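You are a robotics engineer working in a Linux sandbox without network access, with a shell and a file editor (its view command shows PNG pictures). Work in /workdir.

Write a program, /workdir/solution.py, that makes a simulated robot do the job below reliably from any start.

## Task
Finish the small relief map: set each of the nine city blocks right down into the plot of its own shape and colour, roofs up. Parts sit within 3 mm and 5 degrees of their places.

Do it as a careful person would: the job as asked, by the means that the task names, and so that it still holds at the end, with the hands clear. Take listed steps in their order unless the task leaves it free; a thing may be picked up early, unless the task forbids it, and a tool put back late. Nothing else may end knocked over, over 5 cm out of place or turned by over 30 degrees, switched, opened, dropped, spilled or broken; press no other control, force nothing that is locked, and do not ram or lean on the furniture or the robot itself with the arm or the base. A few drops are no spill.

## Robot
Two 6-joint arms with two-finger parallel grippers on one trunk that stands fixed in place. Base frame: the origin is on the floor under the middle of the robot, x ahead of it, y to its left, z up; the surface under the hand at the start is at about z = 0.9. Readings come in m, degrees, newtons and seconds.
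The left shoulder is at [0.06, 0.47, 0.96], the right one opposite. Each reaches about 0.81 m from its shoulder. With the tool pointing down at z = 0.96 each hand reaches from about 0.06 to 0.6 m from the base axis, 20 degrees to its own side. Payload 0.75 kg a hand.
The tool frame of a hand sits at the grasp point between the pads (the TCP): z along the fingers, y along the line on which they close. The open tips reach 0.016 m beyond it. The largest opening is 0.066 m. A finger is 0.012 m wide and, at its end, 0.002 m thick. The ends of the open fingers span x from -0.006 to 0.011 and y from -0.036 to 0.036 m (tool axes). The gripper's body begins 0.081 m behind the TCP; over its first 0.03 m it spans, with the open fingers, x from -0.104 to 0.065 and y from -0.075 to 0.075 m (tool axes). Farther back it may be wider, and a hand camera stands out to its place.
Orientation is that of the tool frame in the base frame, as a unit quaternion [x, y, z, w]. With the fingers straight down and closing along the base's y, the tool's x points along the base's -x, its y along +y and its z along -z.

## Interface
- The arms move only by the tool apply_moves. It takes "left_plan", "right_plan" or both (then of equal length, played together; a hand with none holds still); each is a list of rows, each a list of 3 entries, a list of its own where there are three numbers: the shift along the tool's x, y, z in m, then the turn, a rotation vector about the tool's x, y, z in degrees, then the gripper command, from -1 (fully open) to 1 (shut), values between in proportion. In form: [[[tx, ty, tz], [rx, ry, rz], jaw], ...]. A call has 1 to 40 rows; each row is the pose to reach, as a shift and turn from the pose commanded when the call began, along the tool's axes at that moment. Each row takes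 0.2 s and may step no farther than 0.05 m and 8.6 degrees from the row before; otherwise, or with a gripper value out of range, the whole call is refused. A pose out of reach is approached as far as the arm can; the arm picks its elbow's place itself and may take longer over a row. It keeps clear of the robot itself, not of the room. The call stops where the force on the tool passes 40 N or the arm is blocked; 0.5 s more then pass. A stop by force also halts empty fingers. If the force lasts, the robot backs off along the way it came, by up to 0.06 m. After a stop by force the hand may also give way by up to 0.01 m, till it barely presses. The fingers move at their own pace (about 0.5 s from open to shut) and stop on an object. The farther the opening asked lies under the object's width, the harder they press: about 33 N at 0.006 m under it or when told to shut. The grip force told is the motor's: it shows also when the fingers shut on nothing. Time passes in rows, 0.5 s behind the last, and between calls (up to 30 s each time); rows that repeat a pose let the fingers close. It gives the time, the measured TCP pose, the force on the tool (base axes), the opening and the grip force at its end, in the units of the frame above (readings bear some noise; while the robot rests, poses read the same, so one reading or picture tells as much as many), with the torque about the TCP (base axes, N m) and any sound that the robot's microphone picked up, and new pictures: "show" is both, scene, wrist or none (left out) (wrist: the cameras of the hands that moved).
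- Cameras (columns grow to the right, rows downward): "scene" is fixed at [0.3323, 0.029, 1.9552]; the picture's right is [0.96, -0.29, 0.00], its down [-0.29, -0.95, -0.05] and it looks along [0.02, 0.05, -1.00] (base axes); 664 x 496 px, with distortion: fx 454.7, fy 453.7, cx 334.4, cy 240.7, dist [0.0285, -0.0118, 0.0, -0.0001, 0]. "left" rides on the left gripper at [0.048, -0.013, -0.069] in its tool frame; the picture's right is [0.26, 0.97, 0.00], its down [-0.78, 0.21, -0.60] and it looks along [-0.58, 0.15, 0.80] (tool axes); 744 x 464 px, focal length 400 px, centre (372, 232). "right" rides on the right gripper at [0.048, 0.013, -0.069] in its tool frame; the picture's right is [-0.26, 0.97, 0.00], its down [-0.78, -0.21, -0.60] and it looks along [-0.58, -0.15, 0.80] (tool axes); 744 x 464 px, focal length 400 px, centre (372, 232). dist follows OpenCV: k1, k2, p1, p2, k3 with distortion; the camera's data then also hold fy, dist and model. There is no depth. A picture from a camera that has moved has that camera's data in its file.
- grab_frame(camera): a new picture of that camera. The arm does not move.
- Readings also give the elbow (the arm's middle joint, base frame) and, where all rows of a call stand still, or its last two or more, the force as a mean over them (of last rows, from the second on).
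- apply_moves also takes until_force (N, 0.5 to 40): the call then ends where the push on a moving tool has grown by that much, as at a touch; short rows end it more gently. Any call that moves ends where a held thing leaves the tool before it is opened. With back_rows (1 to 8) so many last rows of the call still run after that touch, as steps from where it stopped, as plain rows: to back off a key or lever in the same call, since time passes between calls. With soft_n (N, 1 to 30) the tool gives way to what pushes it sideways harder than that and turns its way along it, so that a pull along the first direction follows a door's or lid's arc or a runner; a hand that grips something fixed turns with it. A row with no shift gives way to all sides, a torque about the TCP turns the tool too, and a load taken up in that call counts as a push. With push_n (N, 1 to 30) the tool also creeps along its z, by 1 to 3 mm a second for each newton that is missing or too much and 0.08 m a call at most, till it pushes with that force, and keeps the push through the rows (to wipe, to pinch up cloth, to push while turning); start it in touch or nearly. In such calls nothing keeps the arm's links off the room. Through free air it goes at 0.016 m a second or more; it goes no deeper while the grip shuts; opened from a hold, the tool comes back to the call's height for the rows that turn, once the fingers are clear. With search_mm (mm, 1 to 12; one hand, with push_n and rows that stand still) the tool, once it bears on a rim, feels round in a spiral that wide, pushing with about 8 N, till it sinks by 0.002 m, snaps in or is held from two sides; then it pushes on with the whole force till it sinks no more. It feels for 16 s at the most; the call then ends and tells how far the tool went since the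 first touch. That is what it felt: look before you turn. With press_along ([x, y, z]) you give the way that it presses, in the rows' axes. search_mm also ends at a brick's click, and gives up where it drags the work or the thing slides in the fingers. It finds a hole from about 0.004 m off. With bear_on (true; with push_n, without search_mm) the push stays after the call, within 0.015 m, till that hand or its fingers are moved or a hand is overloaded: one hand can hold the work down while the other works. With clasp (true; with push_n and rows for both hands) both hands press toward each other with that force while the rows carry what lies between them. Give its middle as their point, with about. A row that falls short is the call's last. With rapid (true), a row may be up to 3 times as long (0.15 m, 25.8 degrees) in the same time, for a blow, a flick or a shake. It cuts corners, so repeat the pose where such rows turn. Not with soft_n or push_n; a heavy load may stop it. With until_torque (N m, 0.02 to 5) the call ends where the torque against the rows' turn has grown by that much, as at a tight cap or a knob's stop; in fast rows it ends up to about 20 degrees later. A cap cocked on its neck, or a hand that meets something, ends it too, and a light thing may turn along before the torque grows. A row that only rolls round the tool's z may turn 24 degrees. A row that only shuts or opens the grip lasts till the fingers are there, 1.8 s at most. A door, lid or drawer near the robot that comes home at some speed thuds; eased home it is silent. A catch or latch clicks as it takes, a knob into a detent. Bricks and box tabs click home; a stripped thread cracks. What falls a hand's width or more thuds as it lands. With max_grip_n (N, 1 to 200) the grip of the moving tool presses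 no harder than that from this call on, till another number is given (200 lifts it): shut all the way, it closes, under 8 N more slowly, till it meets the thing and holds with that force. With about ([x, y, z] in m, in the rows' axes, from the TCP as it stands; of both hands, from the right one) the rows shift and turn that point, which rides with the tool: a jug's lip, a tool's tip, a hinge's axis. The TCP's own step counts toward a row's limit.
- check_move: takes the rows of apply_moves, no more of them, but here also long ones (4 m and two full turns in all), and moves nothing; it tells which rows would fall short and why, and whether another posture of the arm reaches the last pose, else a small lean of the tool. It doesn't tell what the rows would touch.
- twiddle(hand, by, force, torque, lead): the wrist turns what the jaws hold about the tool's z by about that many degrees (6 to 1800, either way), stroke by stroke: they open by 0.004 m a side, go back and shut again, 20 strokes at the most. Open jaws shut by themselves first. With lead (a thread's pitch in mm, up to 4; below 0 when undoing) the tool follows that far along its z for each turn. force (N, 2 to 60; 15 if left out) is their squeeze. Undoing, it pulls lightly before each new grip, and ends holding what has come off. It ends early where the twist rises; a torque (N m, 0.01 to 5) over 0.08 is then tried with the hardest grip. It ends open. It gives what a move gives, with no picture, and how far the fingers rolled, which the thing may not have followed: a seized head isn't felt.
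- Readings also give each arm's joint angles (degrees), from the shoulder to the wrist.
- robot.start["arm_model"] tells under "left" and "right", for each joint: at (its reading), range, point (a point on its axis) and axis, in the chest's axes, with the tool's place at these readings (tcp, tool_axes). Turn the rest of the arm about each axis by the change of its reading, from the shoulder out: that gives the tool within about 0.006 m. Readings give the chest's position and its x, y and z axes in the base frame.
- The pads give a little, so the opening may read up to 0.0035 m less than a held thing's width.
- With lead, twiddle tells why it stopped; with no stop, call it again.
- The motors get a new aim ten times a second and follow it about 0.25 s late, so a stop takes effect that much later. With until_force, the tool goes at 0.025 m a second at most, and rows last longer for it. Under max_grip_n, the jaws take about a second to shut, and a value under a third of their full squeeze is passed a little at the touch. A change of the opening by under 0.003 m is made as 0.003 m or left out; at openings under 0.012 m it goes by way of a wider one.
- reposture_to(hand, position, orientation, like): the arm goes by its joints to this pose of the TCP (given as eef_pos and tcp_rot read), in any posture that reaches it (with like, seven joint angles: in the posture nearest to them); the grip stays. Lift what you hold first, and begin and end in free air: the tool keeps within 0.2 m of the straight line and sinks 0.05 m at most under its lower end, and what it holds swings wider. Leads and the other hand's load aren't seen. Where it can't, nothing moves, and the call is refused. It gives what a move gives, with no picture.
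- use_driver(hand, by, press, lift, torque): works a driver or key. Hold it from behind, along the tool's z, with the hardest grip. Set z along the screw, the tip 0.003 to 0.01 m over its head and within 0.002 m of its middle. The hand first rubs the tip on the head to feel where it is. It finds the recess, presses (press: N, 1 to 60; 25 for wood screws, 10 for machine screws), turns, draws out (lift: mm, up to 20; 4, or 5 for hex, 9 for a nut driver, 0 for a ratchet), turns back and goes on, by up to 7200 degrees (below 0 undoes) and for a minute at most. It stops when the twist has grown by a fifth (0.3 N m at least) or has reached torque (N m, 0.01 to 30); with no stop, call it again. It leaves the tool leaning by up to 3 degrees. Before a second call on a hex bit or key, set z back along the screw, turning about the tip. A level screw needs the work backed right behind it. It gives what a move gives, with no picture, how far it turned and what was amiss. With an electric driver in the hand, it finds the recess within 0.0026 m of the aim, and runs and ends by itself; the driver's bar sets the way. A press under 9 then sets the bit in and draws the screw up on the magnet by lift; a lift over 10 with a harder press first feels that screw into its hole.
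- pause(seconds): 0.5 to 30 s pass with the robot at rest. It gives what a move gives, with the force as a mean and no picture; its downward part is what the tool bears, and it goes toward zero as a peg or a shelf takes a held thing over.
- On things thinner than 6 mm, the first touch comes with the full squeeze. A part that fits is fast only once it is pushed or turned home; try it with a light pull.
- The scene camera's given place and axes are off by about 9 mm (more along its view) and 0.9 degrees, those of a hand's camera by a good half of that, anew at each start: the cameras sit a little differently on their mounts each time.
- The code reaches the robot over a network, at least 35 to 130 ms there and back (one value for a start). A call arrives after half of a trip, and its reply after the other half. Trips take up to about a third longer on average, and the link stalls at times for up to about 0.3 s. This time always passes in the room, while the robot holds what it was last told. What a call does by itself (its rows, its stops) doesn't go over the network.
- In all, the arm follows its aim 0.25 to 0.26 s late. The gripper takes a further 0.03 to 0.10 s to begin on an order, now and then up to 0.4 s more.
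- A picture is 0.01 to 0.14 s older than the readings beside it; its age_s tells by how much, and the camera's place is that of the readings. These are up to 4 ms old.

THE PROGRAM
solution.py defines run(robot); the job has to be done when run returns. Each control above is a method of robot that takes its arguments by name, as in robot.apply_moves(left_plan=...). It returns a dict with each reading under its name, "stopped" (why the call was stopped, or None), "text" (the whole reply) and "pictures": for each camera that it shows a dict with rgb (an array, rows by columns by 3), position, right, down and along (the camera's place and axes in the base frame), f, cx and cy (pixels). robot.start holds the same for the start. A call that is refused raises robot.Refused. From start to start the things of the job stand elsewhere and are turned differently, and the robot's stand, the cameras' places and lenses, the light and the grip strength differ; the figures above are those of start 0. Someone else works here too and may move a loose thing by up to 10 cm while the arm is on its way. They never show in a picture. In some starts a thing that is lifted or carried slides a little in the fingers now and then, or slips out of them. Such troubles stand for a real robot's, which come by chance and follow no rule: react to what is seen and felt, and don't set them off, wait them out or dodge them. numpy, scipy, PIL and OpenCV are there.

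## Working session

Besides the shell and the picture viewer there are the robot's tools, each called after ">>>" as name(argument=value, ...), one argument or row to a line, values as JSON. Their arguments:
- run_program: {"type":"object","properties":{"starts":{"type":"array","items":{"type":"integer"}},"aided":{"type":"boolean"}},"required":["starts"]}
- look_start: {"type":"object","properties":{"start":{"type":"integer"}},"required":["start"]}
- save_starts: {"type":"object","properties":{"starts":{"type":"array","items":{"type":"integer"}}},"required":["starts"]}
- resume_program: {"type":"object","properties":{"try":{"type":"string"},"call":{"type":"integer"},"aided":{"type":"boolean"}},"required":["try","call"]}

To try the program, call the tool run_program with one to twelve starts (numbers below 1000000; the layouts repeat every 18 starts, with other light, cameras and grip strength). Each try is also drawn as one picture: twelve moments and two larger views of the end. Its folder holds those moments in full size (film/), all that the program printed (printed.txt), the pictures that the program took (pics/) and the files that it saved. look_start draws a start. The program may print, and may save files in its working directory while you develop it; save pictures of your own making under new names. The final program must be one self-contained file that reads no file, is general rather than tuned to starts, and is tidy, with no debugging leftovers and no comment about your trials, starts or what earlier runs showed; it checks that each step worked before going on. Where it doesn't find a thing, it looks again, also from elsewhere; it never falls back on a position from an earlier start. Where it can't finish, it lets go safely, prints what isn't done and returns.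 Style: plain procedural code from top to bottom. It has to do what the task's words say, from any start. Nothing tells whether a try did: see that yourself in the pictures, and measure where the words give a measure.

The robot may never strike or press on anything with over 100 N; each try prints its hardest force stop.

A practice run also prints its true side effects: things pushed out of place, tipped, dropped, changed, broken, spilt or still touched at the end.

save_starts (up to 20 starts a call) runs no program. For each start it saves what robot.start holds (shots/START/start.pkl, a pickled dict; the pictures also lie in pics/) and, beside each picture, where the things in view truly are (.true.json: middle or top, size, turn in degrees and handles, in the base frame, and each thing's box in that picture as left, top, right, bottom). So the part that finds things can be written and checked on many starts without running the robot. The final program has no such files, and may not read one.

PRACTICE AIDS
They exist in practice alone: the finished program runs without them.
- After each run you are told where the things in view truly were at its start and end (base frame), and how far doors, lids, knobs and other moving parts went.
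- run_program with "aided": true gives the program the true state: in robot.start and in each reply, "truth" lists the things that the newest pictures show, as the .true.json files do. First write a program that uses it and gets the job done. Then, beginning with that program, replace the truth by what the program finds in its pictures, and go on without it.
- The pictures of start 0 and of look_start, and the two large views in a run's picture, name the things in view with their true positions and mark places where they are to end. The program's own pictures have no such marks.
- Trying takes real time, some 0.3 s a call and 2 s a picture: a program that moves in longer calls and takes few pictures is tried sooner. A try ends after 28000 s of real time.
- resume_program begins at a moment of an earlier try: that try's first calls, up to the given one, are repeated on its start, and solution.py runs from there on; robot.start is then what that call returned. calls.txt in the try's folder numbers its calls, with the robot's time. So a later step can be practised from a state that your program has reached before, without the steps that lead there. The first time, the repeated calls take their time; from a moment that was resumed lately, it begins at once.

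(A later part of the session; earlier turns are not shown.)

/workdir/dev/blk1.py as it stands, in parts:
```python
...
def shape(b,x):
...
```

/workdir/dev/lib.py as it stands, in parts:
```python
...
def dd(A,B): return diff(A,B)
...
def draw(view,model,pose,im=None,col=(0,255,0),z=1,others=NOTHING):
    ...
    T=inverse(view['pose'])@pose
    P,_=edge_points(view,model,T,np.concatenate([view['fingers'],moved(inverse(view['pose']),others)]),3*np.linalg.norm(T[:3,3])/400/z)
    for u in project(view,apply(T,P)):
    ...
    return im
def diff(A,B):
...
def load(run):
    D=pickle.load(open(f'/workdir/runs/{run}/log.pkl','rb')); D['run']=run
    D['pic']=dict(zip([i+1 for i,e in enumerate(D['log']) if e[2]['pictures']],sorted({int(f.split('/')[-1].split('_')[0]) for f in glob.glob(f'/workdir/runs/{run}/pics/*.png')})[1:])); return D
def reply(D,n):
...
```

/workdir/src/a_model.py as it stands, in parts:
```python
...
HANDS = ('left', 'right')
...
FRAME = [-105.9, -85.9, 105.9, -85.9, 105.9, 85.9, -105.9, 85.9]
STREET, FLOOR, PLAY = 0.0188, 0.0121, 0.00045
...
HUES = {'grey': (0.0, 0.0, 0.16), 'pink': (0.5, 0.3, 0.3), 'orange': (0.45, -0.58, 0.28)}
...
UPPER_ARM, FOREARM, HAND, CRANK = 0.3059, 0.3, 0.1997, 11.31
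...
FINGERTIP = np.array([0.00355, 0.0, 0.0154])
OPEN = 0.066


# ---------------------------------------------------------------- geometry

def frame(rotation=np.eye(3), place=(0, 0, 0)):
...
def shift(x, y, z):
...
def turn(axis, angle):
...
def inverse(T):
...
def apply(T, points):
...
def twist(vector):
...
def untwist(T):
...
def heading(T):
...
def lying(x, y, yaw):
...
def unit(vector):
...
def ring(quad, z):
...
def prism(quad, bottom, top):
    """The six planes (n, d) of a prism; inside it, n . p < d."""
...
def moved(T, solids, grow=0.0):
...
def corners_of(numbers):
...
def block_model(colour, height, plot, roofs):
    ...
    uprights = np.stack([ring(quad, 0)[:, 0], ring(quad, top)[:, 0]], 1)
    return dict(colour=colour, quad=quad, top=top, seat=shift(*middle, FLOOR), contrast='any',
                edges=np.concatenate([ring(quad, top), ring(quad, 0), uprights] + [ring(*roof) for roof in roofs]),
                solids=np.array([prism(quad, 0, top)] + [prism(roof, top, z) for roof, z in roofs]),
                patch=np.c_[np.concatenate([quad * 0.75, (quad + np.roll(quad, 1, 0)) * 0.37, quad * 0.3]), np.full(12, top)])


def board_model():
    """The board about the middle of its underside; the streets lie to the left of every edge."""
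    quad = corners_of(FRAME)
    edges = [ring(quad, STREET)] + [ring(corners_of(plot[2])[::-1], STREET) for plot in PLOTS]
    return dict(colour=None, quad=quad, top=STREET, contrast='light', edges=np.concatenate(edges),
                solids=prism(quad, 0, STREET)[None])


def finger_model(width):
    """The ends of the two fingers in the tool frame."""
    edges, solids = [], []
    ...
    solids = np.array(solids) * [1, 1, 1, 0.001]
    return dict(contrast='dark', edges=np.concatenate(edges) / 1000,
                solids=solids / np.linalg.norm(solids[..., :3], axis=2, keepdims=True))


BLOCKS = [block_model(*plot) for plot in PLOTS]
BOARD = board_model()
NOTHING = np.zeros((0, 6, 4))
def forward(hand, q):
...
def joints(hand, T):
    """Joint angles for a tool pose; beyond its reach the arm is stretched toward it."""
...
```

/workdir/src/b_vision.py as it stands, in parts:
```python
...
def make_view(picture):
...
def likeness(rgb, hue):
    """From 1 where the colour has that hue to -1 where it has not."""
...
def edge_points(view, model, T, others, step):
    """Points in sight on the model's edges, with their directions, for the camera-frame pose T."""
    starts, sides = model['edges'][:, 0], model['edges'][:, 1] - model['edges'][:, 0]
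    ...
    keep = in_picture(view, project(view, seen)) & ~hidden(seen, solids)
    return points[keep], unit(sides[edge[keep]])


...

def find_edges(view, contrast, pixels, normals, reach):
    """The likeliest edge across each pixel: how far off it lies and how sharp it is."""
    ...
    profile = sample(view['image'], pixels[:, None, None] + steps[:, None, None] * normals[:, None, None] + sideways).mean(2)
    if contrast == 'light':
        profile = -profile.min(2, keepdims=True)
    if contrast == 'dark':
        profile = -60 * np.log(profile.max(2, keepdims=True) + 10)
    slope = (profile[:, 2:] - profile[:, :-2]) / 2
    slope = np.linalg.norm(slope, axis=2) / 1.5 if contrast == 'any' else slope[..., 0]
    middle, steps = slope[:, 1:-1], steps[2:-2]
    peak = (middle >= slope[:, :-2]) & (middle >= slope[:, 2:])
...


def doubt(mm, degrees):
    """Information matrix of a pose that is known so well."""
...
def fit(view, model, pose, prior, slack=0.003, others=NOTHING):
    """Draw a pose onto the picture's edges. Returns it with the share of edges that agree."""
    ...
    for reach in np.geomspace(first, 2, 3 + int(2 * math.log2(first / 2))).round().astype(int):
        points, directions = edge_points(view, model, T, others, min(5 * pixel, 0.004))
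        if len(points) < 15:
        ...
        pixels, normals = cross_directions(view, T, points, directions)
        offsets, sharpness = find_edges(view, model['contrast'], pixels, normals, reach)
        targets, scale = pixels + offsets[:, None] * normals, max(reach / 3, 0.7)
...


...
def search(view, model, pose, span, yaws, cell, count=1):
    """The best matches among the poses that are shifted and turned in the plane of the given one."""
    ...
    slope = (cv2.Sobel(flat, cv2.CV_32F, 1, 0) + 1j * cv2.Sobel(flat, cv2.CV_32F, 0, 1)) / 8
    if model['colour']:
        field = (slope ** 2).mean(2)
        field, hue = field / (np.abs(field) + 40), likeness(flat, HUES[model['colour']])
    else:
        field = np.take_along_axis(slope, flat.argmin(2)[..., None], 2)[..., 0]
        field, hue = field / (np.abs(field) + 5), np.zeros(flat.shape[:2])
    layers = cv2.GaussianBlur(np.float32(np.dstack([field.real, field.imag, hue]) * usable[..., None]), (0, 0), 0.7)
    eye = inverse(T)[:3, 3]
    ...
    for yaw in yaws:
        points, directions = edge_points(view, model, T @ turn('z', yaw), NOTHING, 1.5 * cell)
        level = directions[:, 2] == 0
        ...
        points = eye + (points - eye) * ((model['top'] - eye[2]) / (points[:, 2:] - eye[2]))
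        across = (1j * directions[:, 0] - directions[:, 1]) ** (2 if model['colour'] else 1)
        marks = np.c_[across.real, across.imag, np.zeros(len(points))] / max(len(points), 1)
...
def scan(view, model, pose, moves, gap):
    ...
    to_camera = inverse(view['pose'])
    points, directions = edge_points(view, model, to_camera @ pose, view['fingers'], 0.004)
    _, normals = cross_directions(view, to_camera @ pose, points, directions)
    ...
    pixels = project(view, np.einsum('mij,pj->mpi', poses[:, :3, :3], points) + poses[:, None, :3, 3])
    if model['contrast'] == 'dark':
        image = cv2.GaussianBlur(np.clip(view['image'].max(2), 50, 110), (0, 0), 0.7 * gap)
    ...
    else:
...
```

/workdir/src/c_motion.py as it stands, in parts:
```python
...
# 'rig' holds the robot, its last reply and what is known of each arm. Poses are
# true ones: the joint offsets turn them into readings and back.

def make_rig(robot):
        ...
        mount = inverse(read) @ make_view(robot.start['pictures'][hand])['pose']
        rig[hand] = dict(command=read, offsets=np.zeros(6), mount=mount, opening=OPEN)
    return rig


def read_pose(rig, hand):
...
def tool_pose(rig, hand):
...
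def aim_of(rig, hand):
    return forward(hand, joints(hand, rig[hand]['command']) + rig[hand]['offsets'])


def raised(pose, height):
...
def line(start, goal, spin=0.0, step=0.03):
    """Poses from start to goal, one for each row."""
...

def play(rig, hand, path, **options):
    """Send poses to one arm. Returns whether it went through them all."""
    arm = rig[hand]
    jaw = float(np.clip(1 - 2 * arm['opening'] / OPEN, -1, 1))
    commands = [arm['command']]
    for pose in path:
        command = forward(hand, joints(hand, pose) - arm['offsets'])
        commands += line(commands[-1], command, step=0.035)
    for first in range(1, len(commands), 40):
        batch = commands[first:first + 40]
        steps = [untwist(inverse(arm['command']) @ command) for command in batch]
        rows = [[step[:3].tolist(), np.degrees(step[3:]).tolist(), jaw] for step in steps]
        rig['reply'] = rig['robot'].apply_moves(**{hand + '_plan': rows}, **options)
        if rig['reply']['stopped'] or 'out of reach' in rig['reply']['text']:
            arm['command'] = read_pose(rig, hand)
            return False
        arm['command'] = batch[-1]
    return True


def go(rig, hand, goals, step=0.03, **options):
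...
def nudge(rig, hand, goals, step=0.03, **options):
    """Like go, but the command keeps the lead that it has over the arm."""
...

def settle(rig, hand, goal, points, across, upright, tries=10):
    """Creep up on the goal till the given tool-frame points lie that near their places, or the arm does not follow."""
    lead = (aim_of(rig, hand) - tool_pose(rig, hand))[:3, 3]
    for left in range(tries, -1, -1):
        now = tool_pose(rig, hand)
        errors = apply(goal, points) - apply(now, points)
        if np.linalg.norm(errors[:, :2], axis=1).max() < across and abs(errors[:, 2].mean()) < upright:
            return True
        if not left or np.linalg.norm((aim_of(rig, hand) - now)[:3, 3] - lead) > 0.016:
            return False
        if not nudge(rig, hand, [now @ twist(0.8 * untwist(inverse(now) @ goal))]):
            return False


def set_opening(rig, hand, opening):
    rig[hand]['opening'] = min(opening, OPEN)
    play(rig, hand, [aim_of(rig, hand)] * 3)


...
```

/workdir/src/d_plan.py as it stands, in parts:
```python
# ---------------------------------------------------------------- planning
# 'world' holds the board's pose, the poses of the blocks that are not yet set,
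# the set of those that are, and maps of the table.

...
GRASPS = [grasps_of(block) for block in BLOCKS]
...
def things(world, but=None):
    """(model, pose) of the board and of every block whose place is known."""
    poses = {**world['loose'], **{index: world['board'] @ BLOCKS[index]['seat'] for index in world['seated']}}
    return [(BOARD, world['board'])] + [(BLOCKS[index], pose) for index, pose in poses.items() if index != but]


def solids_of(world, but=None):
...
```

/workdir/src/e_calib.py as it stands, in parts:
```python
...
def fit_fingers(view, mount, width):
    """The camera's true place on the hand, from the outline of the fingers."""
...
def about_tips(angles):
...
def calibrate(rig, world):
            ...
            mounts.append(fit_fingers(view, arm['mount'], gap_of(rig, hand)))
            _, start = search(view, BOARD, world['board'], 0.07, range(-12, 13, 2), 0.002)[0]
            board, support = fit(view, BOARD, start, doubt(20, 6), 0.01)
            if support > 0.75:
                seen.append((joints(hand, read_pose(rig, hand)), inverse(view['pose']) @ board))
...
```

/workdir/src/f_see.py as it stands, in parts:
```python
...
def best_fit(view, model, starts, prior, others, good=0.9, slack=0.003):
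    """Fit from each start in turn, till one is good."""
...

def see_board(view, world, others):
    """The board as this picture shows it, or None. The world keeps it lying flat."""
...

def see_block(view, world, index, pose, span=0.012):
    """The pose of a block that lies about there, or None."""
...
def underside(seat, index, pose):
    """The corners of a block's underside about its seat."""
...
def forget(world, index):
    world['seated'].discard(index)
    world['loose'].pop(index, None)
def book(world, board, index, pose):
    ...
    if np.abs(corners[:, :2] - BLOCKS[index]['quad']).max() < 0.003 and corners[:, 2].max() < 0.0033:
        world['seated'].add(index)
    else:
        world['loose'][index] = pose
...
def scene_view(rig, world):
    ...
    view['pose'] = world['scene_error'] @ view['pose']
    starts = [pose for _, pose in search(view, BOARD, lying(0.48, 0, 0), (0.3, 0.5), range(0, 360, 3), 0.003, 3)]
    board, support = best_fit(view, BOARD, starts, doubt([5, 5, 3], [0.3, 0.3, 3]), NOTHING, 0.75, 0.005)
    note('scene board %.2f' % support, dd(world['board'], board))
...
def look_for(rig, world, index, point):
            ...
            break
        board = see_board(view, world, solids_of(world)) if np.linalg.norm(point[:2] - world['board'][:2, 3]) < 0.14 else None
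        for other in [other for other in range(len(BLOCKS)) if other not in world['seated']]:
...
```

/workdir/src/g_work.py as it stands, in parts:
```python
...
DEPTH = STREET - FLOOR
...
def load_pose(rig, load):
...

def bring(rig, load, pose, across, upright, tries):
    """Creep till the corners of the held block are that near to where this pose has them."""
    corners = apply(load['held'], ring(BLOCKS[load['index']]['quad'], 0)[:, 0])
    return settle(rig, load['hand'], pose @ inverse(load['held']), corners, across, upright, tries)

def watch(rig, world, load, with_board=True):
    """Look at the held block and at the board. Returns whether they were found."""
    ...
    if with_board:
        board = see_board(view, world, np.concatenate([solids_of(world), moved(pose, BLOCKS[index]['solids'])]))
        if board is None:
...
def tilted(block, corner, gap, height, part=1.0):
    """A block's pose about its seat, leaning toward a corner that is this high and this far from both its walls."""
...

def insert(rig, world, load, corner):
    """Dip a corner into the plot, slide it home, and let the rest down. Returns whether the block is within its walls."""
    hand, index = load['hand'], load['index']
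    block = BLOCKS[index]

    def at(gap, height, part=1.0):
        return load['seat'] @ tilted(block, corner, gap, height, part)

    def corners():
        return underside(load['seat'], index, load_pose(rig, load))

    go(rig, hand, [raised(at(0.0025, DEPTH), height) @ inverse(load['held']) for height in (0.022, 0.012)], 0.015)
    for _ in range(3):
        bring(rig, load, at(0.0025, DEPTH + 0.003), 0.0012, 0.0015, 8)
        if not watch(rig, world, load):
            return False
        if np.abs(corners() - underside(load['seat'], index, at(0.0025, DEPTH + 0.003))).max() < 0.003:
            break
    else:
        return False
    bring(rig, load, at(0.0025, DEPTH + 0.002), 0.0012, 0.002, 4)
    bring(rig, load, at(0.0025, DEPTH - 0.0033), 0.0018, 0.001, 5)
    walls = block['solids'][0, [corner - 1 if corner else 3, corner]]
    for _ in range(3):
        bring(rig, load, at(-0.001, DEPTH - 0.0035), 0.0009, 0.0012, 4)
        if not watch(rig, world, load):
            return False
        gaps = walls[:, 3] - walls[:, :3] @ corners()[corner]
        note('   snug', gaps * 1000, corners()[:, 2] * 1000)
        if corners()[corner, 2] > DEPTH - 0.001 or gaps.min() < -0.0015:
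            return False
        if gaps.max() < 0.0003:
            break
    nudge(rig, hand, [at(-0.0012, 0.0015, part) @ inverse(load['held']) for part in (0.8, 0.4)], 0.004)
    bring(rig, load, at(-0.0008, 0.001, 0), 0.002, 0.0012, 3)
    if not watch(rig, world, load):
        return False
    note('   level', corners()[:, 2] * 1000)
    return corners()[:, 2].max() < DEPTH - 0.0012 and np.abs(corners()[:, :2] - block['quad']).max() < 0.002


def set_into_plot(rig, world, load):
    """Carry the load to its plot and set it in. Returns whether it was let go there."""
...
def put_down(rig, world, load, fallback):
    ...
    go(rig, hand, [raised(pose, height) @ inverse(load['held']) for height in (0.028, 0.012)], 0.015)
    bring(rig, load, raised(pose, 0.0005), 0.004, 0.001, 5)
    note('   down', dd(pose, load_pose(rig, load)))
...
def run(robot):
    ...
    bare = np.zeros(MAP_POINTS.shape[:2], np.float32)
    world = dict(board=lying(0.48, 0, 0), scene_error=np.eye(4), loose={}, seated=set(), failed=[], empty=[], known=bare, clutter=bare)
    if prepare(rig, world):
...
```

View /workdir/dev/m.png

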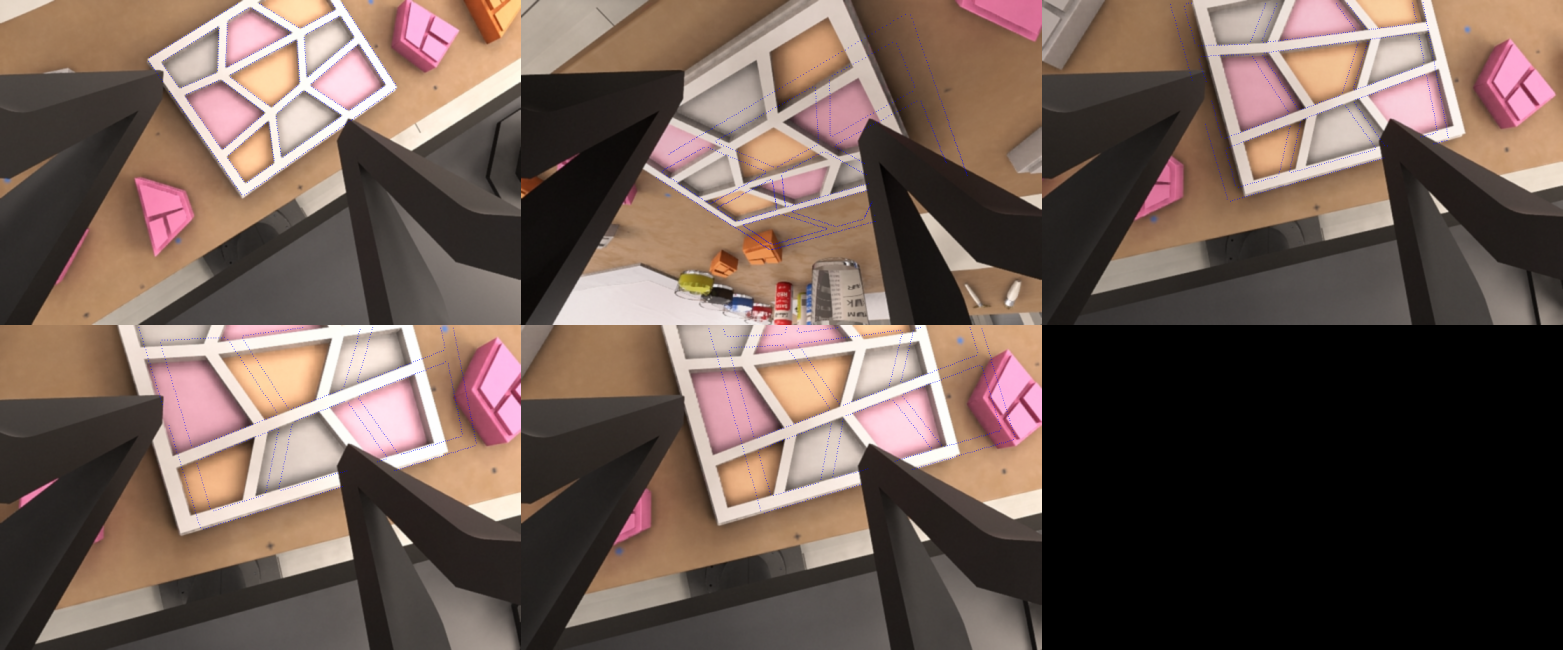

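```bash
cd /workdir; python dev/t_lash.py 008_start7; cat > dev/t_tau.py <<'EOF'
exec(open('/workdir/dev/lib.py').read())
import matplotlib; matplotlib.use('Agg'); import matplotlib.pyplot as plt
EOF
python dev/t_tau.py 2>&1 | tail -1
cat > dev/t_tau.py <<'EOF'
exec(open('/workdir/dev/lib.py').read())
class R: pass
def jac(h,q):
    T=forward(h,q); J=[]
    for j in range(6):
        T2=forward(h,q+0.01*np.eye(6)[j]); J.append(np.r_[(T2-T)[:3,3],T[:3,:3]@untwist(inverse(T)@T2)[3:]]/math.radians(0.01))
    return np.array(J).T
def table(run):
    D=load(run); rb=R(); rb.start=D['start']; rig=make_rig(rb); cmd={h:rig[h]['command'] for h in HANDS}; out={h:[] for h in HANDS}
    for n,(name,kw,r) in enumerate(D['log'],1):
        if name!='apply_moves': continue
        h='left' if 'left_plan' in kw else 'right'; rows=kw[h+'_plan']; rig['reply']=r
        c0=cmd[h]; cmd[h]=c0@twist(np.r_[rows[-1][0],np.radians(rows[-1][1])]); now=read_pose(rig,h)
        if r['stopped'] or 'out of reach' in r['text']: cmd[h]=now
        q=joints(h,now); tau=jac(h,q).T@np.r_[r[h+'_ft_force'],r[h+'_torque']]
        out[h].append(np.r_[n,len(rows),q,joints(h,cmd[h])-q,tau,now[2,3],r[h+'_width']])
    return {h:np.array(v) for h,v in out.items()}
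if __name__=='__main__':
  T=table(sys.argv[1]); im=np.full((2*260,6*260,3),255,np.uint8)
  for i,h in enumerate(HANDS):
    A=T[h]; A=A[A[:,1]<8]; q=A[:,2:8]
    g2=np.sin(np.radians(q[:,1]+q[:,2])); g1=np.sin(np.radians(q[:,1]+CRANK))
    for j in range(6):
        lead,tau=A[:,8+j],A[:,14+j]; X=np.c_[tau,np.ones(len(A))]; c=np.linalg.lstsq(X,lead,rcond=None)[0]; X2=np.c_[X,g1,g2]; c2=np.linalg.lstsq(X2,lead,rcond=None)[0]
        print(h,j,'lead sd %.2f'%lead.std(),'pct',np.percentile(lead,[5,50,95]),'tau',np.percentile(tau,[5,50,95]),'fit',c,'res %.2f'%(lead-X@c).std(),c2,'%.2f'%(lead-X2@c2).std())
        for a,b,g in zip(lead,tau/np.abs(tau).max(),g1): cv2.circle(im,(int(j*260+130+a*55),int(i*260+130-b*120)),1,(int(255*(1-np.clip(g,0,1))),0,int(255*np.clip(g,0,1))),-1)
        cv2.line(im,(j*260+130,i*260),(j*260+130,i*260+260),(0,160,0)); cv2.line(im,(j*260,i*260+130),(j*260+250,i*260+130),(0,160,0))
  cv2.imwrite('dev/m.png',im)
EOF
python dev/t_tau.py 008_start7 | sed 's/  */ /g'
```

```text
008_start7 left 0 rms none 0.22 best 0.14 d 0.30 122
008_start7 left 1 rms none 0.43 best 0.24 d 0.55 122
008_start7 left 2 rms none 0.47 best 0.37 d 0.35 122
008_start7 left 3 rms none 0.33 best 0.33 d 0.05 122
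008_start7 left 4 rms none 0.34 best 0.33 d 0.05 122
008_start7 left 5 rms none 0.37 best 0.30 d 0.30 122
008_start7 right 0 rms none 0.20 best 0.14 d 0.20 440
008_start7 right 1 rms none 0.47 best 0.24 d 0.60 440
008_start7 right 2 rms none 0.43 best 0.28 d 0.45 440
008_start7 right 3 rms none 0.21 best 0.20 d 0.10 440
008_start7 right 4 rms none 0.30 best 0.29 d 0.05 440
008_start7 right 5 rms none 0.30 best 0.22 d 0.25 440
ModuleNotFoundError: No module named 'matplotlib'
left 0 lead sd 0.35 pct [-0.38 0.07 0.64] tau [-1.25 -0.04 1.17] fit [-0.22 0.08] res 0.30 [-0.23 2.32 1.03 -3.08] 0.29
left 1 lead sd 0.71 pct [-1.76 -0.42 0.34] tau [-2.84 -0.19 3.04] fit [-0.23 -0.65] res 0.59 [-0.21 2.22 -2.41 -1.17] 0.54
left 2 lead sd 0.57 pct [-0.33 0.72 1.5 ] tau [-4.11 -0.7 4.06] fit [-0.1 0.64] res 0.51 [-0.1 -1.99 2.09 1.17] 0.46
left 3 lead sd 0.45 pct [-1.12 -0.49 0.44] tau [-0.51 -0. 0.41] fit [-0.18 -0.44] res 0.45 [-0.21 -1.68 -2.02 2.78] 0.43
left 4 lead sd 0.33 pct [-1.08 -0.53 0.04] tau [-2.78 -0.09 3.29] fit [-0.07 -0.57] res 0.31 [-0.07 0.75 -0.49 -1. ] 0.30
left 5 lead sd 0.46 pct [-0.46 0.3 1.05] tau [-0.14 0.01 0.13] fit [-2.25 0.29] res 0.42 [-2.32 0.54 1.62 -1.46] 0.40
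right 0 lead sd 0.31 pct [-0.32 0.1 0.57] tau [-0.75 0. 0.77] fit [-0.37 0.1 ] res 0.26 [-0.36 -0.01 -0.39 0.31] 0.25
right 1 lead sd 0.64 pct [-1.19 -0.07 0.66] tau [-2.08 -0.14 2.23] fit [-0.26 -0.2 ] res 0.52 [-0.26 -0.21 -0.64 0.32] 0.51
right 2 lead sd 0.50 pct [-0.86 0.04 0.74] tau [-3.54 -0.97 3.67] fit [-0.14 -0.05] res 0.39 [-0.14 3.5 1.06 -4.22] 0.37
right 3 lead sd 0.40 pct [-1.12 -0.48 0.17] tau [-0.37 0. 0.47] fit [-0.31 -0.48] res 0.39 [-0.33 -3.31 0.17 2.88] 0.38
right 4 lead sd 0.32 pct [-0.5 0.08 0.57] tau [-2.45 -0.18 2.39] fit [-0.04 0.06] res 0.32 [-0.03 -1.08 -0.83 1.59] 0.30
right 5 lead sd 0.37 pct [-0.4 0.23 0.79] tau [-0.14 -0.02 0.15] fit [-2.16 0.2 ] res 0.30 [-2.18 2.39 -0.34 -2.12] 0.27
```

View /workdir/dev/m.png

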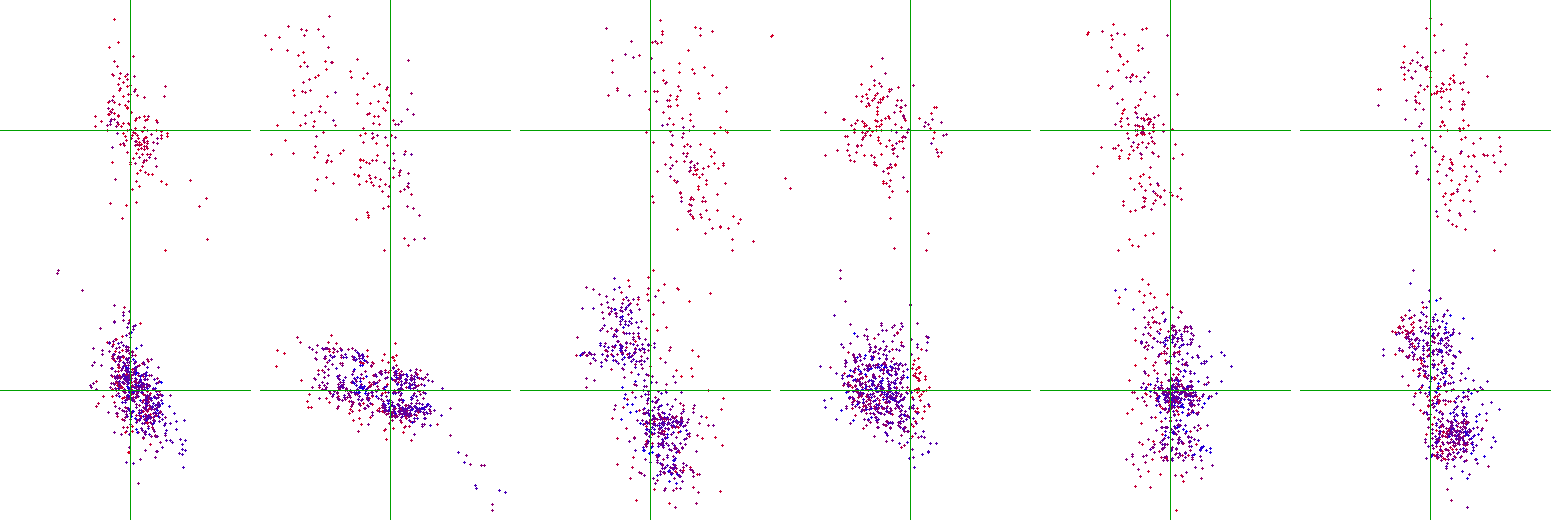

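```bash
cd /workdir; cat > dev/t2.py <<'EOF'
__name__='x'
exec(open('/workdir/dev/t_tau.py').read())
T=table('008_start7')
for h in HANDS:
    A=T[h]; q=A[:,2:8]; L=A[:,8:14]; dq=np.diff(q,axis=0); dL=np.diff(L,axis=0); dc=dq+dL
    ok=(np.abs(dc).max(1)>0.01)&(np.abs(dc).max(1)<3)&(A[1:,1]<4)&(A[:-1,1]<8)&(np.abs(L[1:]).max(1)<2)
    still=(np.abs(dc).max(1)<0.001)&(A[:-1,1]<4)
    print(h,ok.sum(),'still rows: rms moved',np.sqrt((dq[still]**2).mean(0)))
    for j in range(6):
        X=np.c_[dc[ok],L[:-1][ok]-np.median(L,0),np.ones(ok.sum())]; c=np.linalg.lstsq(X,dL[ok,j],rcond=None)[0]
        print(j,'dc',c[:6],'L',c[6:12],'sd %.2f -> %.2f'%(dL[ok,j].std(),(dL[ok,j]-X@c).std()))
A=T['right']; q=A[:,2:8]; L=A[:,8:14]; dq=np.diff(q,axis=0); dc=dq+np.diff(L,axis=0)
im=np.full((2*300,6*260,3),255,np.uint8)
ok=(np.abs(dc).max(1)>0.01)&(np.abs(dc).max(1)<3)&(A[1:,1]<4)
for j in range(6):
    for a,b,l in zip(dc[ok,j],dq[ok,j],L[:-1][ok,j]-np.median(L[:,j])):
        cv2.circle(im,(int(j*260+130+a*80),int(150-b*80)),1,(0,0,0),-1); cv2.circle(im,(int(j*260+130+(a+l)*70),int(450-b*70)),1,(0,0,0),-1)
    for y in (150,450): cv2.line(im,(j*260+130,y-140),(j*260+130,y+140),(0,160,0)); cv2.line(im,(j*260+5,y),(j*260+255,y),(0,160,0)); cv2.line(im,(j*260+10,y+120),(j*260+250,y-120),(200,160,0))
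cv2.imwrite('dev/m.png',im)
EOF
python dev/t2.py | sed 's/  */ /g'
```

```text
left 96 still rows: rms moved [0.03 0.21 0.07 0.14 0.19 0.08]
0 dc [0.31 0.07 0.04 0.06 0.08 0.08] L [-0.02 -0.02 0.01 -0.03 -0.05 -0.06] sd 0.10 -> 0.07
1 dc [-0.11 0.57 0.06 0.07 0.08 0.16] L [ 0.14 -0.15 0.04 -0.01 -0.05 -0.08] sd 0.23 -> 0.14
2 dc [ 0.16 -0.12 0.24 0.06 0.13 0.05] L [ 0.08 0.04 -0.4 -0.02 -0.05 -0.04] sd 0.28 -> 0.21
3 dc [ 0.38 -0.21 -0.1 -0.16 0.03 -0.24] L [-0.25 0.21 0.02 0.02 -0.19 0.5 ] sd 0.32 -> 0.26
4 dc [-0.09 0.09 0.36 -0.17 0.34 -0.15] L [-0. -0.02 0.02 0.1 -0.48 0.18] sd 0.27 -> 0.21
5 dc [ 0.19 0.08 0.08 0.22 -0.03 0.39] L [ 0.19 -0.18 -0.06 -0.23 0.05 -0.7 ] sd 0.32 -> 0.26
right 321 still rows: rms moved [0.03 0.07 0.09 0.16 0.13 0.08]
0 dc [ 0.35 0.04 0.04 0.11 0.02 -0. ] L [-0.09 -0. -0.02 -0. 0.04 -0.02] sd 0.13 -> 0.10
1 dc [ 0.08 0.3 -0.03 0.11 -0.06 0.05] L [ 0.06 -0.09 0.04 -0.03 -0.07 -0.08] sd 0.21 -> 0.18
2 dc [-0.24 0.03 0.23 -0.04 -0.04 0.1 ] L [-0.06 -0.03 -0.35 0.17 0.03 0.12] sd 0.27 -> 0.22
3 dc [ 0.17 -0.05 -0.03 0.05 0.03 -0.02] L [ 0.08 0.01 0.05 -0.05 -0.07 0.12] sd 0.19 -> 0.16
4 dc [ 0.09 -0.06 0.14 0.05 0.22 -0.03] L [ 0.07 0.03 0.16 -0.09 -0.3 -0.04] sd 0.25 -> 0.21
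5 dc [-0.08 0.05 0.07 0.13 -0.01 0.3 ] L [-0. 0.02 -0.03 -0.15 0.07 -0.42] sd 0.22 -> 0.19
```

View /workdir/dev/m.png

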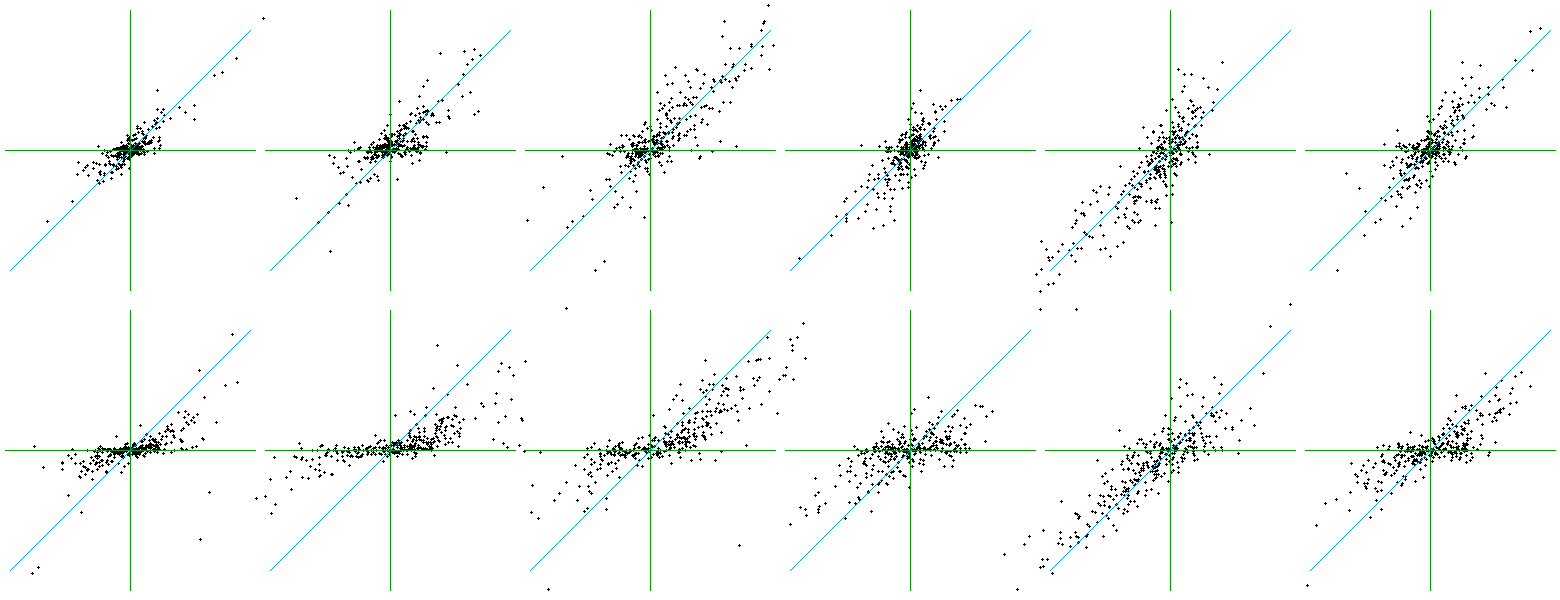

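```bash
cd /workdir; python - <<'EOF'
def sub(f,*pairs):
    s=open(f).read()
    for a,b in pairs:
        assert a in s,(f,a)
        s=s.replace(a,b)
    open(f,'w').write(s)
sub('src/a_model.py',
("OPEN = 0.066\n","OPEN = 0.066\n\n# How an edge shows: as any change of colour, or with the lighter or the darker side to its left.\nANY, LIGHT, DARK = range(3)\n"),
("""    return dict(colour=colour, quad=quad, top=top, seat=shift(*middle, FLOOR), contrast='any',
                edges=np.concatenate([ring(quad, top), ring(quad, 0), uprights] + [ring(*roof) for roof in roofs]),
""","""    edges = np.concatenate([ring(quad, top), ring(quad, 0), uprights] + [ring(*roof) for roof in roofs])
    return dict(colour=colour, quad=quad, top=top, seat=shift(*middle, FLOOR), edges=edges, contrast=np.full(len(edges), ANY),
"""),
('''def board_model():
    """The board about the middle of its underside; the streets lie to the left of every edge."""
    quad = corners_of(FRAME)
    edges = [ring(quad, STREET)] + [ring(corners_of(plot[2])[::-1], STREET) for plot in PLOTS]
    return dict(colour=None, quad=quad, top=STREET, contrast='light', edges=np.concatenate(edges),
                solids=prism(quad, 0, STREET)[None])
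''','''def board_model(seated):
    """The board about the middle of its underside, with the blocks that sit in it at the given poses."""
    quad = corners_of(FRAME)
    rims = np.concatenate([ring(quad, STREET)] + [ring(corners_of(plot[2])[::-1], STREET)
                                                  for index, plot in enumerate(PLOTS) if index not in seated])
    edges = np.concatenate([rims] + [apply(pose, BLOCKS[index]['edges']) for index, pose in seated.items()])
    solids = np.concatenate([prism(quad, 0, STREET)[None]] + [moved(pose, BLOCKS[index]['solids']) for index, pose in seated.items()])
    return dict(colour=None, quad=quad, top=STREET, edges=edges, solids=solids,
                contrast=np.where(np.arange(len(edges)) < len(rims), LIGHT, ANY))
'''),
("dict(contrast='dark', edges","dict(contrast=np.full(6, DARK), edges"),
("BOARD = board_model()","BOARD = board_model({})"))
sub('src/b_vision.py',
("with their directions, for the camera-frame pose T","with their directions and contrasts, for the camera-frame pose T"),
("    return points[keep], unit(sides[edge[keep]])","    return points[keep], unit(sides[edge[keep]]), model['contrast'][edge[keep]]"),
("""    if contrast == 'light':
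        profile = -profile.min(2, keepdims=True)
    if contrast == 'dark':
        profile = -60 * np.log(profile.max(2, keepdims=True) + 10)
    slope = (profile[:, 2:] - profile[:, :-2]) / 2
    slope = np.linalg.norm(slope, axis=2) / 1.5 if contrast == 'any' else slope[..., 0]
""","""    colour, light, dark = ((values[:, :-2] - values[:, 2:]) / 2 for values in (profile, profile.min(2), 60 * np.log(profile.max(2) + 10)))
    slope = np.choose(contrast[:, None], [np.linalg.norm(colour, axis=2) / 1.5, light, dark])
"""),
("points, directions = edge_points(view, model, T, others, min","points, directions, contrast = edge_points(view, model, T, others, min"),
("find_edges(view, model['contrast'],","find_edges(view, contrast,"),
("""    if model['colour']:
        field = (slope ** 2).mean(2)
        field, hue = field / (np.abs(field) + 40), likeness(flat, HUES[model['colour']])
    else:
        field = np.take_along_axis(slope, flat.argmin(2)[..., None], 2)[..., 0]
        field, hue = field / (np.abs(field) + 5), np.zeros(flat.shape[:2])
""","""    signed = (model['contrast'] == LIGHT).all()
    field = np.take_along_axis(slope, flat.argmin(2)[..., None], 2)[..., 0] if signed else (slope ** 2).mean(2)
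    field /= np.abs(field) + (5 if signed else 40)
    hue = likeness(flat, HUES[model['colour']]) if model['colour'] else np.zeros(flat.shape[:2])
"""),
("points, directions = edge_points(view, model, T @","points, directions, _ = edge_points(view, model, T @"),
("** (2 if model['colour'] else 1)","** (1 if signed else 2)"),
("points, directions = edge_points(view, model, to_camera","points, directions, _ = edge_points(view, model, to_camera"),
("if model['contrast'] == 'dark':","if (model['contrast'] == DARK).all():"))
sub('dev/lib.py',("P,_=edge_points","P,_,_=edge_points"))

s=open('src/c_motion.py').read()
s=s.replace('''# true ones: the joint offsets turn them into readings and back.
''','''# true ones: the joint offsets turn them into readings and back. A joint follows
# its command only beyond a dead zone, so the command runs ahead of the aim.

DEAD_ZONE = np.array([0.22, 0.5, 0.4, 0.08, 0.04, 0.25])
# What a degree of each joint is worth in metres of error: the wrist does the fine work.
RELUCTANCE = np.array([4, 4, 4, 0.5, 0.5, 0.15]) / 1000

''')
s=s.replace("rig[hand] = dict(command=read, offsets","rig[hand] = dict(aim=joints(hand, read), ahead=np.zeros(6), offsets")
s=s.replace("forward(hand, joints(hand, rig[hand]['command']) + rig[hand]['offsets'])","forward(hand, rig[hand]['aim'] + rig[hand]['offsets'])")
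a=s.index('def play('); b=s.index('def go(')
s=s[:a]+'''def play(rig, hand, path, **options):
    """Send poses to one arm. Returns whether it went through them all."""
    arm = rig[hand]
    jaw = float(np.clip(1 - 2 * arm['opening'] / OPEN, -1, 1))
    commands = [forward(hand, arm['aim'] + arm['ahead'])]
    for pose in path:
        aim = joints(hand, pose) - arm['offsets']
        arm.update(aim=aim, ahead=np.clip(arm['ahead'] + 4 * (aim - arm['aim']), -DEAD_ZONE, DEAD_ZONE))
        commands += line(commands[-1], forward(hand, aim + arm['ahead']), step=0.035)
    for first in range(0, len(commands) - 1, 40):
        steps = [untwist(inverse(commands[first]) @ command) for command in commands[first + 1:first + 41]]
        rows = [[step[:3].tolist(), np.degrees(step[3:]).tolist(), jaw] for step in steps]
        rig['reply'] = rig['robot'].apply_moves(**{hand + '_plan': rows}, **options)
        if rig['reply']['stopped'] or 'out of reach' in rig['reply']['text']:
            arm.update(aim=joints(hand, read_pose(rig, hand)), ahead=np.zeros(6))
            return False
    return True


'''+s[b:]
a=s.index('def settle('); b=s.index('def set_opening(')
s=s[:a]+'''def settle(rig, hand, goal, points, across, upright, tries=10):
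    """Creep up on the goal till the given tool-frame points lie that near their places, or the arm does not follow."""
    lead = (aim_of(rig, hand) - tool_pose(rig, hand))[:3, 3]
    for left in range(tries, -1, -1):
        now = tool_pose(rig, hand)
        errors = apply(goal - now, points)
        if np.linalg.norm(errors[:, :2], axis=1).max() < across and abs(errors[:, 2].mean()) < upright:
            return True
        if not left or np.linalg.norm((aim_of(rig, hand) - now)[:3, 3] - lead) > 0.014:
            return False
        q = joints(hand, now)
        jacobian = np.array([apply(forward(hand, q + 0.01 * step) - now, points).ravel() / 0.01 for step in np.eye(6)]).T
        change = np.linalg.solve(jacobian.T @ jacobian + len(points) * np.diag(RELUCTANCE ** 2), jacobian.T @ errors.ravel())
        if not play(rig, hand, [forward(hand, rig[hand]['aim'] + rig[hand]['offsets'] + 0.85 * change)] * 2):
            return False


'''+s[b:]
open('src/c_motion.py','w').write(s)

sub('src/d_plan.py',
("{index: world['board'] @ BLOCKS[index]['seat'] for index in world['seated']}","{index: world['board'] @ pose for index, pose in world['seated'].items()}"),
("""# 'world' holds the board's pose, the poses of the blocks that are not yet set,
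# the set of those that are, and maps of the table.""","""# 'world' holds the board's pose, the poses of the loose blocks, those of the
# seated ones about the board, and maps of the table."""))
sub('src/e_calib.py',
("""            _, start = search(view, BOARD, world['board'], 0.07, range(-12, 13, 2), 0.002)[0]
            board, support = fit(view, BOARD, start, doubt(20, 6), 0.01)
""","""            hits = [hit for z in np.arange(-0.032, 0.033, 0.008)
                    for hit in search(view, BOARD, raised(world['board'], z), 0.08, range(-12, 13, 2), 0.002, 2)]
            starts = [pose for _, pose in sorted(hits, key=first_of, reverse=True)[:8]]
            board, support = best_fit(view, BOARD, starts, doubt(20, 6), NOTHING, 0.88, 0.01)
            note('    view %.2f fingers %.2f' % (support, mounts[-1][1]), dd(world['board'], board))
"""))
s=open('src/f_see.py').read()
a=s.index('def see_board('); b=s.index('def see_block(')
s=s[:a]+'''def board_starts(view, world, pose, span, yaws, cell):
    """Where the board may be, by its streets and by the blocks in it."""
    models = [BOARD] + [board_model(world['seated'])] * bool(world['seated'])
    return [start for hits in zip(*[search(view, model, pose, span, yaws, cell, 3) for model in models]) for _, start in hits]


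def see_board(view, world, others=NOTHING):
    """The board as this picture shows it, or None. The world keeps it lying flat."""
    others = np.concatenate([others] + [moved(pose, BLOCKS[index]['solids']) for index, pose in world['loose'].items()])
    for span, yaws, cell in ((0.02, np.arange(-6, 6.1, 1.5), 0.0015), (0.13, range(-44, 45, 2), 0.002)):
        starts = [world['board']] + board_starts(view, world, world['board'], span, yaws, cell)
        board, support = best_fit(view, board_model(world['seated']), starts, doubt([4, 4, 0.8], [0.3, 0.3, 2]), others, 0.96)
        note('    board %.2f' % support, dd(world['board'], board))
        if support > 0.7:
            world['board'] = shift(*board[:2, 3], world['board'][2, 3]) @ turn('z', heading(board))
            return board
    return None


'''+s[b:]
open('src/f_see.py','w').write(s)
sub('src/f_see.py',
("world['seated'].discard(index)","world['seated'].pop(index, None)"),
("        world['seated'].add(index)\n","        world['seated'][index] = BLOCKS[index]['seat'] @ shift(*np.clip((corners[:, :2] - BLOCKS[index]['quad']).mean(0), -PLAY, PLAY), 0)\n"),
("""    starts = [pose for _, pose in search(view, BOARD, lying(0.48, 0, 0), (0.3, 0.5), range(0, 360, 3), 0.003, 3)]
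    board, support = best_fit(view, BOARD, starts,""","""    starts = board_starts(view, world, lying(0.48, 0, 0), (0.3, 0.5), range(0, 360, 3), 0.003)
    board, support = best_fit(view, board_model(world['seated']), starts,"""),
("see_board(view, world, solids_of(world))","see_board(view, world)"))
s=open('src/g_work.py').read()
a=s.index('def insert('); b=s.index('def set_into_plot(')
s=s[:a]+'''def insert(rig, world, load, corner):
    """Dip a corner into the plot, slide it home, and let the rest down. Returns whether the block is within its walls."""
    hand, index = load['hand'], load['index']
    block, marks = BLOCKS[index], [corner, corner, corner - 1, (corner + 1) % 4]
    walls = block['solids'][0, [(corner - 1) % 4, corner]]

    def at(gap, height, part=1.0):
        return load['seat'] @ tilted(block, corner, gap, height, part)

    def corners():
        return underside(load['seat'], index, load_pose(rig, load))[marks]

    go(rig, hand, [raised(at(0.0025, DEPTH), height) @ inverse(load['held']) for height in (0.022, 0.012)], 0.015)
    for _ in range(3):
        nudge(rig, hand, [at(0.0025, DEPTH + 0.006) @ inverse(load['held'])], 0.01)
        bring(rig, load, at(0.0025, DEPTH + 0.003), marks, 0.0012, 0.002, 6)
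        if not watch(rig, world, load):
            return False
        miss = corners() - underside(load['seat'], index, at(0.0025, DEPTH + 0.003))[marks]
        note('   above', miss[1:].ravel() * 1000)
        if np.abs(miss[:, :2]).max() < 0.003 and np.ptp(miss[:, 2]) < 0.002:
            break
    else:
        return False
    bring(rig, load, at(0.0025, DEPTH + 0.002), marks, 0.0012, 0.002, 4)
    bring(rig, load, at(0.0025, DEPTH - 0.003), marks, 0.002, 0.001, 6)
    for _ in range(3):
        bring(rig, load, at(-0.001, DEPTH - 0.003, 0.85), marks, 0.0009, 0.0012, 5)
        if not watch(rig, world, load):
            return False
        gaps = walls[:, 3] - walls[:, :3] @ corners()[0]
        note('   snug', gaps * 1000, corners()[1:, 2] * 1000)
        if gaps.min() < -0.0015 or (corners()[0, 2] > DEPTH - 0.0007 and gaps.min() < -0.0006):
            return False
        if gaps.max() < 0.0003 and corners()[0, 2] < DEPTH - 0.001:
            break
    for _ in range(2):
        bring(rig, load, at(-0.001, 0.0002, 0.7), marks, 0.001, 0.0008, 4)
        if not watch(rig, world, load):
            return False
        gaps = walls[:, 3] - walls[:, :3] @ corners()[0]
        note('   deep', gaps * 1000, corners()[1:, 2] * 1000, 'yaw %.2f' % heading(inverse(load['seat']) @ load_pose(rig, load)))
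        if corners()[:, 2].max() < DEPTH - 0.0007:
            break
    return corners()[0, 2] < DEPTH - 0.0025 and np.abs(gaps).max() < 0.0012


'''+s[b:]
open('src/g_work.py','w').write(s)
sub('src/g_work.py',
('''def bring(rig, load, pose, across, upright, tries):
    """Creep till the corners of the held block are that near to where this pose has them."""
    corners = apply(load['held'], ring(BLOCKS[load['index']]['quad'], 0)[:, 0])
''','''def bring(rig, load, pose, marks, across, upright, tries):
    """Creep till the marked corners of the held block are that near to where this pose has them."""
    corners = apply(load['held'], ring(BLOCKS[load['index']]['quad'], 0)[marks, 0])
'''),
("bring(rig, load, raised(pose, 0.0005), 0.004","bring(rig, load, raised(pose, 0.0005), [0, 1, 2, 3], 0.004"),
("see_board(view, world, np.concatenate([solids_of(world), moved(pose, BLOCKS[index]['solids'])]))","see_board(view, world, moved(pose, BLOCKS[index]['solids']))"),
("seated=set()","seated={}"))
EOF
cat > dev/t2.py <<'EOF'
exec(open('/workdir/dev/lib.py').read())
D=load('008_start7'); ims=[]
class R: pass
rb=R(); rb.start=D['start']; rig=make_rig(rb)
for n in (5,8,10,12,14):
    h='left'; rig['reply']=r=reply(D,n); v=make_view(r['pictures'][h]); v['pose']=tool_pose(rig,h)@rig[h]['mount']; v['fingers']=moved(inverse(rig[h]['mount']),finger_model(0.066)['solids'],0.001)
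    W=lying(0.48-0.1295,-0.1299,-86.07); t0=time.time(); M,sf=fit_fingers(v,rig[h]['mount'],0.066)
    hits=[hit for z in np.arange(-0.032, 0.033, 0.008) for hit in search(v, BOARD, raised(W, z), 0.08, range(-12, 13, 2), 0.002, 2)]
    hits=sorted(hits,key=first_of,reverse=True)[:8]; B,s=best_fit(v,BOARD,[p for _,p in hits],doubt(20,6),NOTHING,0.88,0.01)
    print(n,'fing %.2f'%sf,np.array([a for a,_ in hits]),'%.2f'%s,diff(W,B),'%.1f'%(time.time()-t0))
def note(*a): print(*a)
h='right'; rig['reply']=r=reply(D,30); M=max((fit_fingers(make_view(reply(D,n)['pictures'][h]),rig[h]['mount'],0.066) for n in (30,33,36,39)),key=lambda e:e[1])[0]
rig[h].update(offsets=np.array([ 1.03,  0.45, -0.4 , -4.1 ,  0.3 , -3.83]),mount=about_tips([-0.31,  0.11, -0.15])@M)
for n in (574,598,644,667,688,716,759,799):
    world=dict(board=lying(0.350,-0.139,-91),loose={},seated={i:BLOCKS[i]['seat'] for i in range(9) if i!=5})
    rig['reply']=r=reply(D,n); v=make_view(r['pictures'][h]); tool=tool_pose(rig,h); v['pose']=tool@rig[h]['mount']; v['fingers']=moved(inverse(rig[h]['mount']),finger_model(r[h+'_width'])['solids'],0.001)
    P,s=max((fit(v,BLOCKS[5],tool@inverse(g['pose']),doubt(3,5)) for g in GRASPS[5] if not g['rough']),key=lambda e:e[1]); t0=time.time()
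    B=see_board(v,world,moved(P,BLOCKS[5]['solids'])); print(n,'%.2f %.1fs'%(s,time.time()-t0),None if B is None else diff(B@BLOCKS[5]['seat'],P))
    O=moved(P,BLOCKS[5]['solids']); m=board_model(world['seated'])
    print('      wrong:',np.array([fit(v,m,B@shift(x,y,0),doubt([4,4,.8],[.3,.3,2]),others=O)[1] for x,y in ((.008,0),(-.008,0),(0,.008),(0,-.008),(.014,.004),(.004,-.014))]))
EOF
python dev/t2.py; python dev/build.py dev
```

```text
5 fing 0.88 [0.66 0.65 0.46 0.4  0.35 0.33 0.27 0.24] 0.92 [  1.52  16.41 -18.76  -4.55   0.87   2.99] 0.8
8 fing 0.98 [0.52 0.39 0.31 0.28 0.26 0.21 0.17 0.16] 0.99 [ -3.24  20.83 -18.    -2.4    2.52   3.48] 0.7
10 fing 0.93 [0.57 0.5  0.37 0.28 0.26 0.24 0.23 0.2 ] 0.97 [ -0.63  23.94 -17.77  -3.72   0.37   3.64] 0.8
12 fing 0.93 [0.55 0.41 0.37 0.3  0.27 0.23 0.2  0.19] 0.95 [ -1.64  28.47 -17.18  -3.54   0.34   3.91] 0.8
14 fing 0.90 [0.58 0.48 0.37 0.29 0.27 0.24 0.19 0.19] 0.96 [ -1.3   26.21 -17.51  -3.61   0.37   3.74] 0.8
    board 0.75 [ 4.28 10.22  0.13 -0.21  0.03  2.53]
574 0.90 1.2s [ 4.71  3.3  14.85  7.3  -3.88 -0.11]
      wrong: [0.35 0.33 0.26 0.31 0.24 0.21]
    board 0.36 [ 3.69 10.94 -0.48 -0.    0.05  1.01]
    board 0.26 [  9.07 -17.25  -0.39  -0.    -0.01   4.81]
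598 0.89 3.5s None
1362 linesTraceback (most recent call last):
  File "/workdir/dev/t2.py", line 20, in <module>
    print('      wrong:',np.array([fit(v,m,B@shift(x,y,0),doubt([4,4,.8],[.3,.3,2]),others=O)[1] for x,y in ((.008,0),(-.008,0),(0,.008),(0,-.008),(.014,.004),(.004,-.014))]))
                                           ~^~~~~~~~~~~~~
ValueError: matmul: Input operand 0 does not have enough dimensions (has 0, gufunc core with signature (n?,k),(k,m?)->(n?,m?) requires 1)
```

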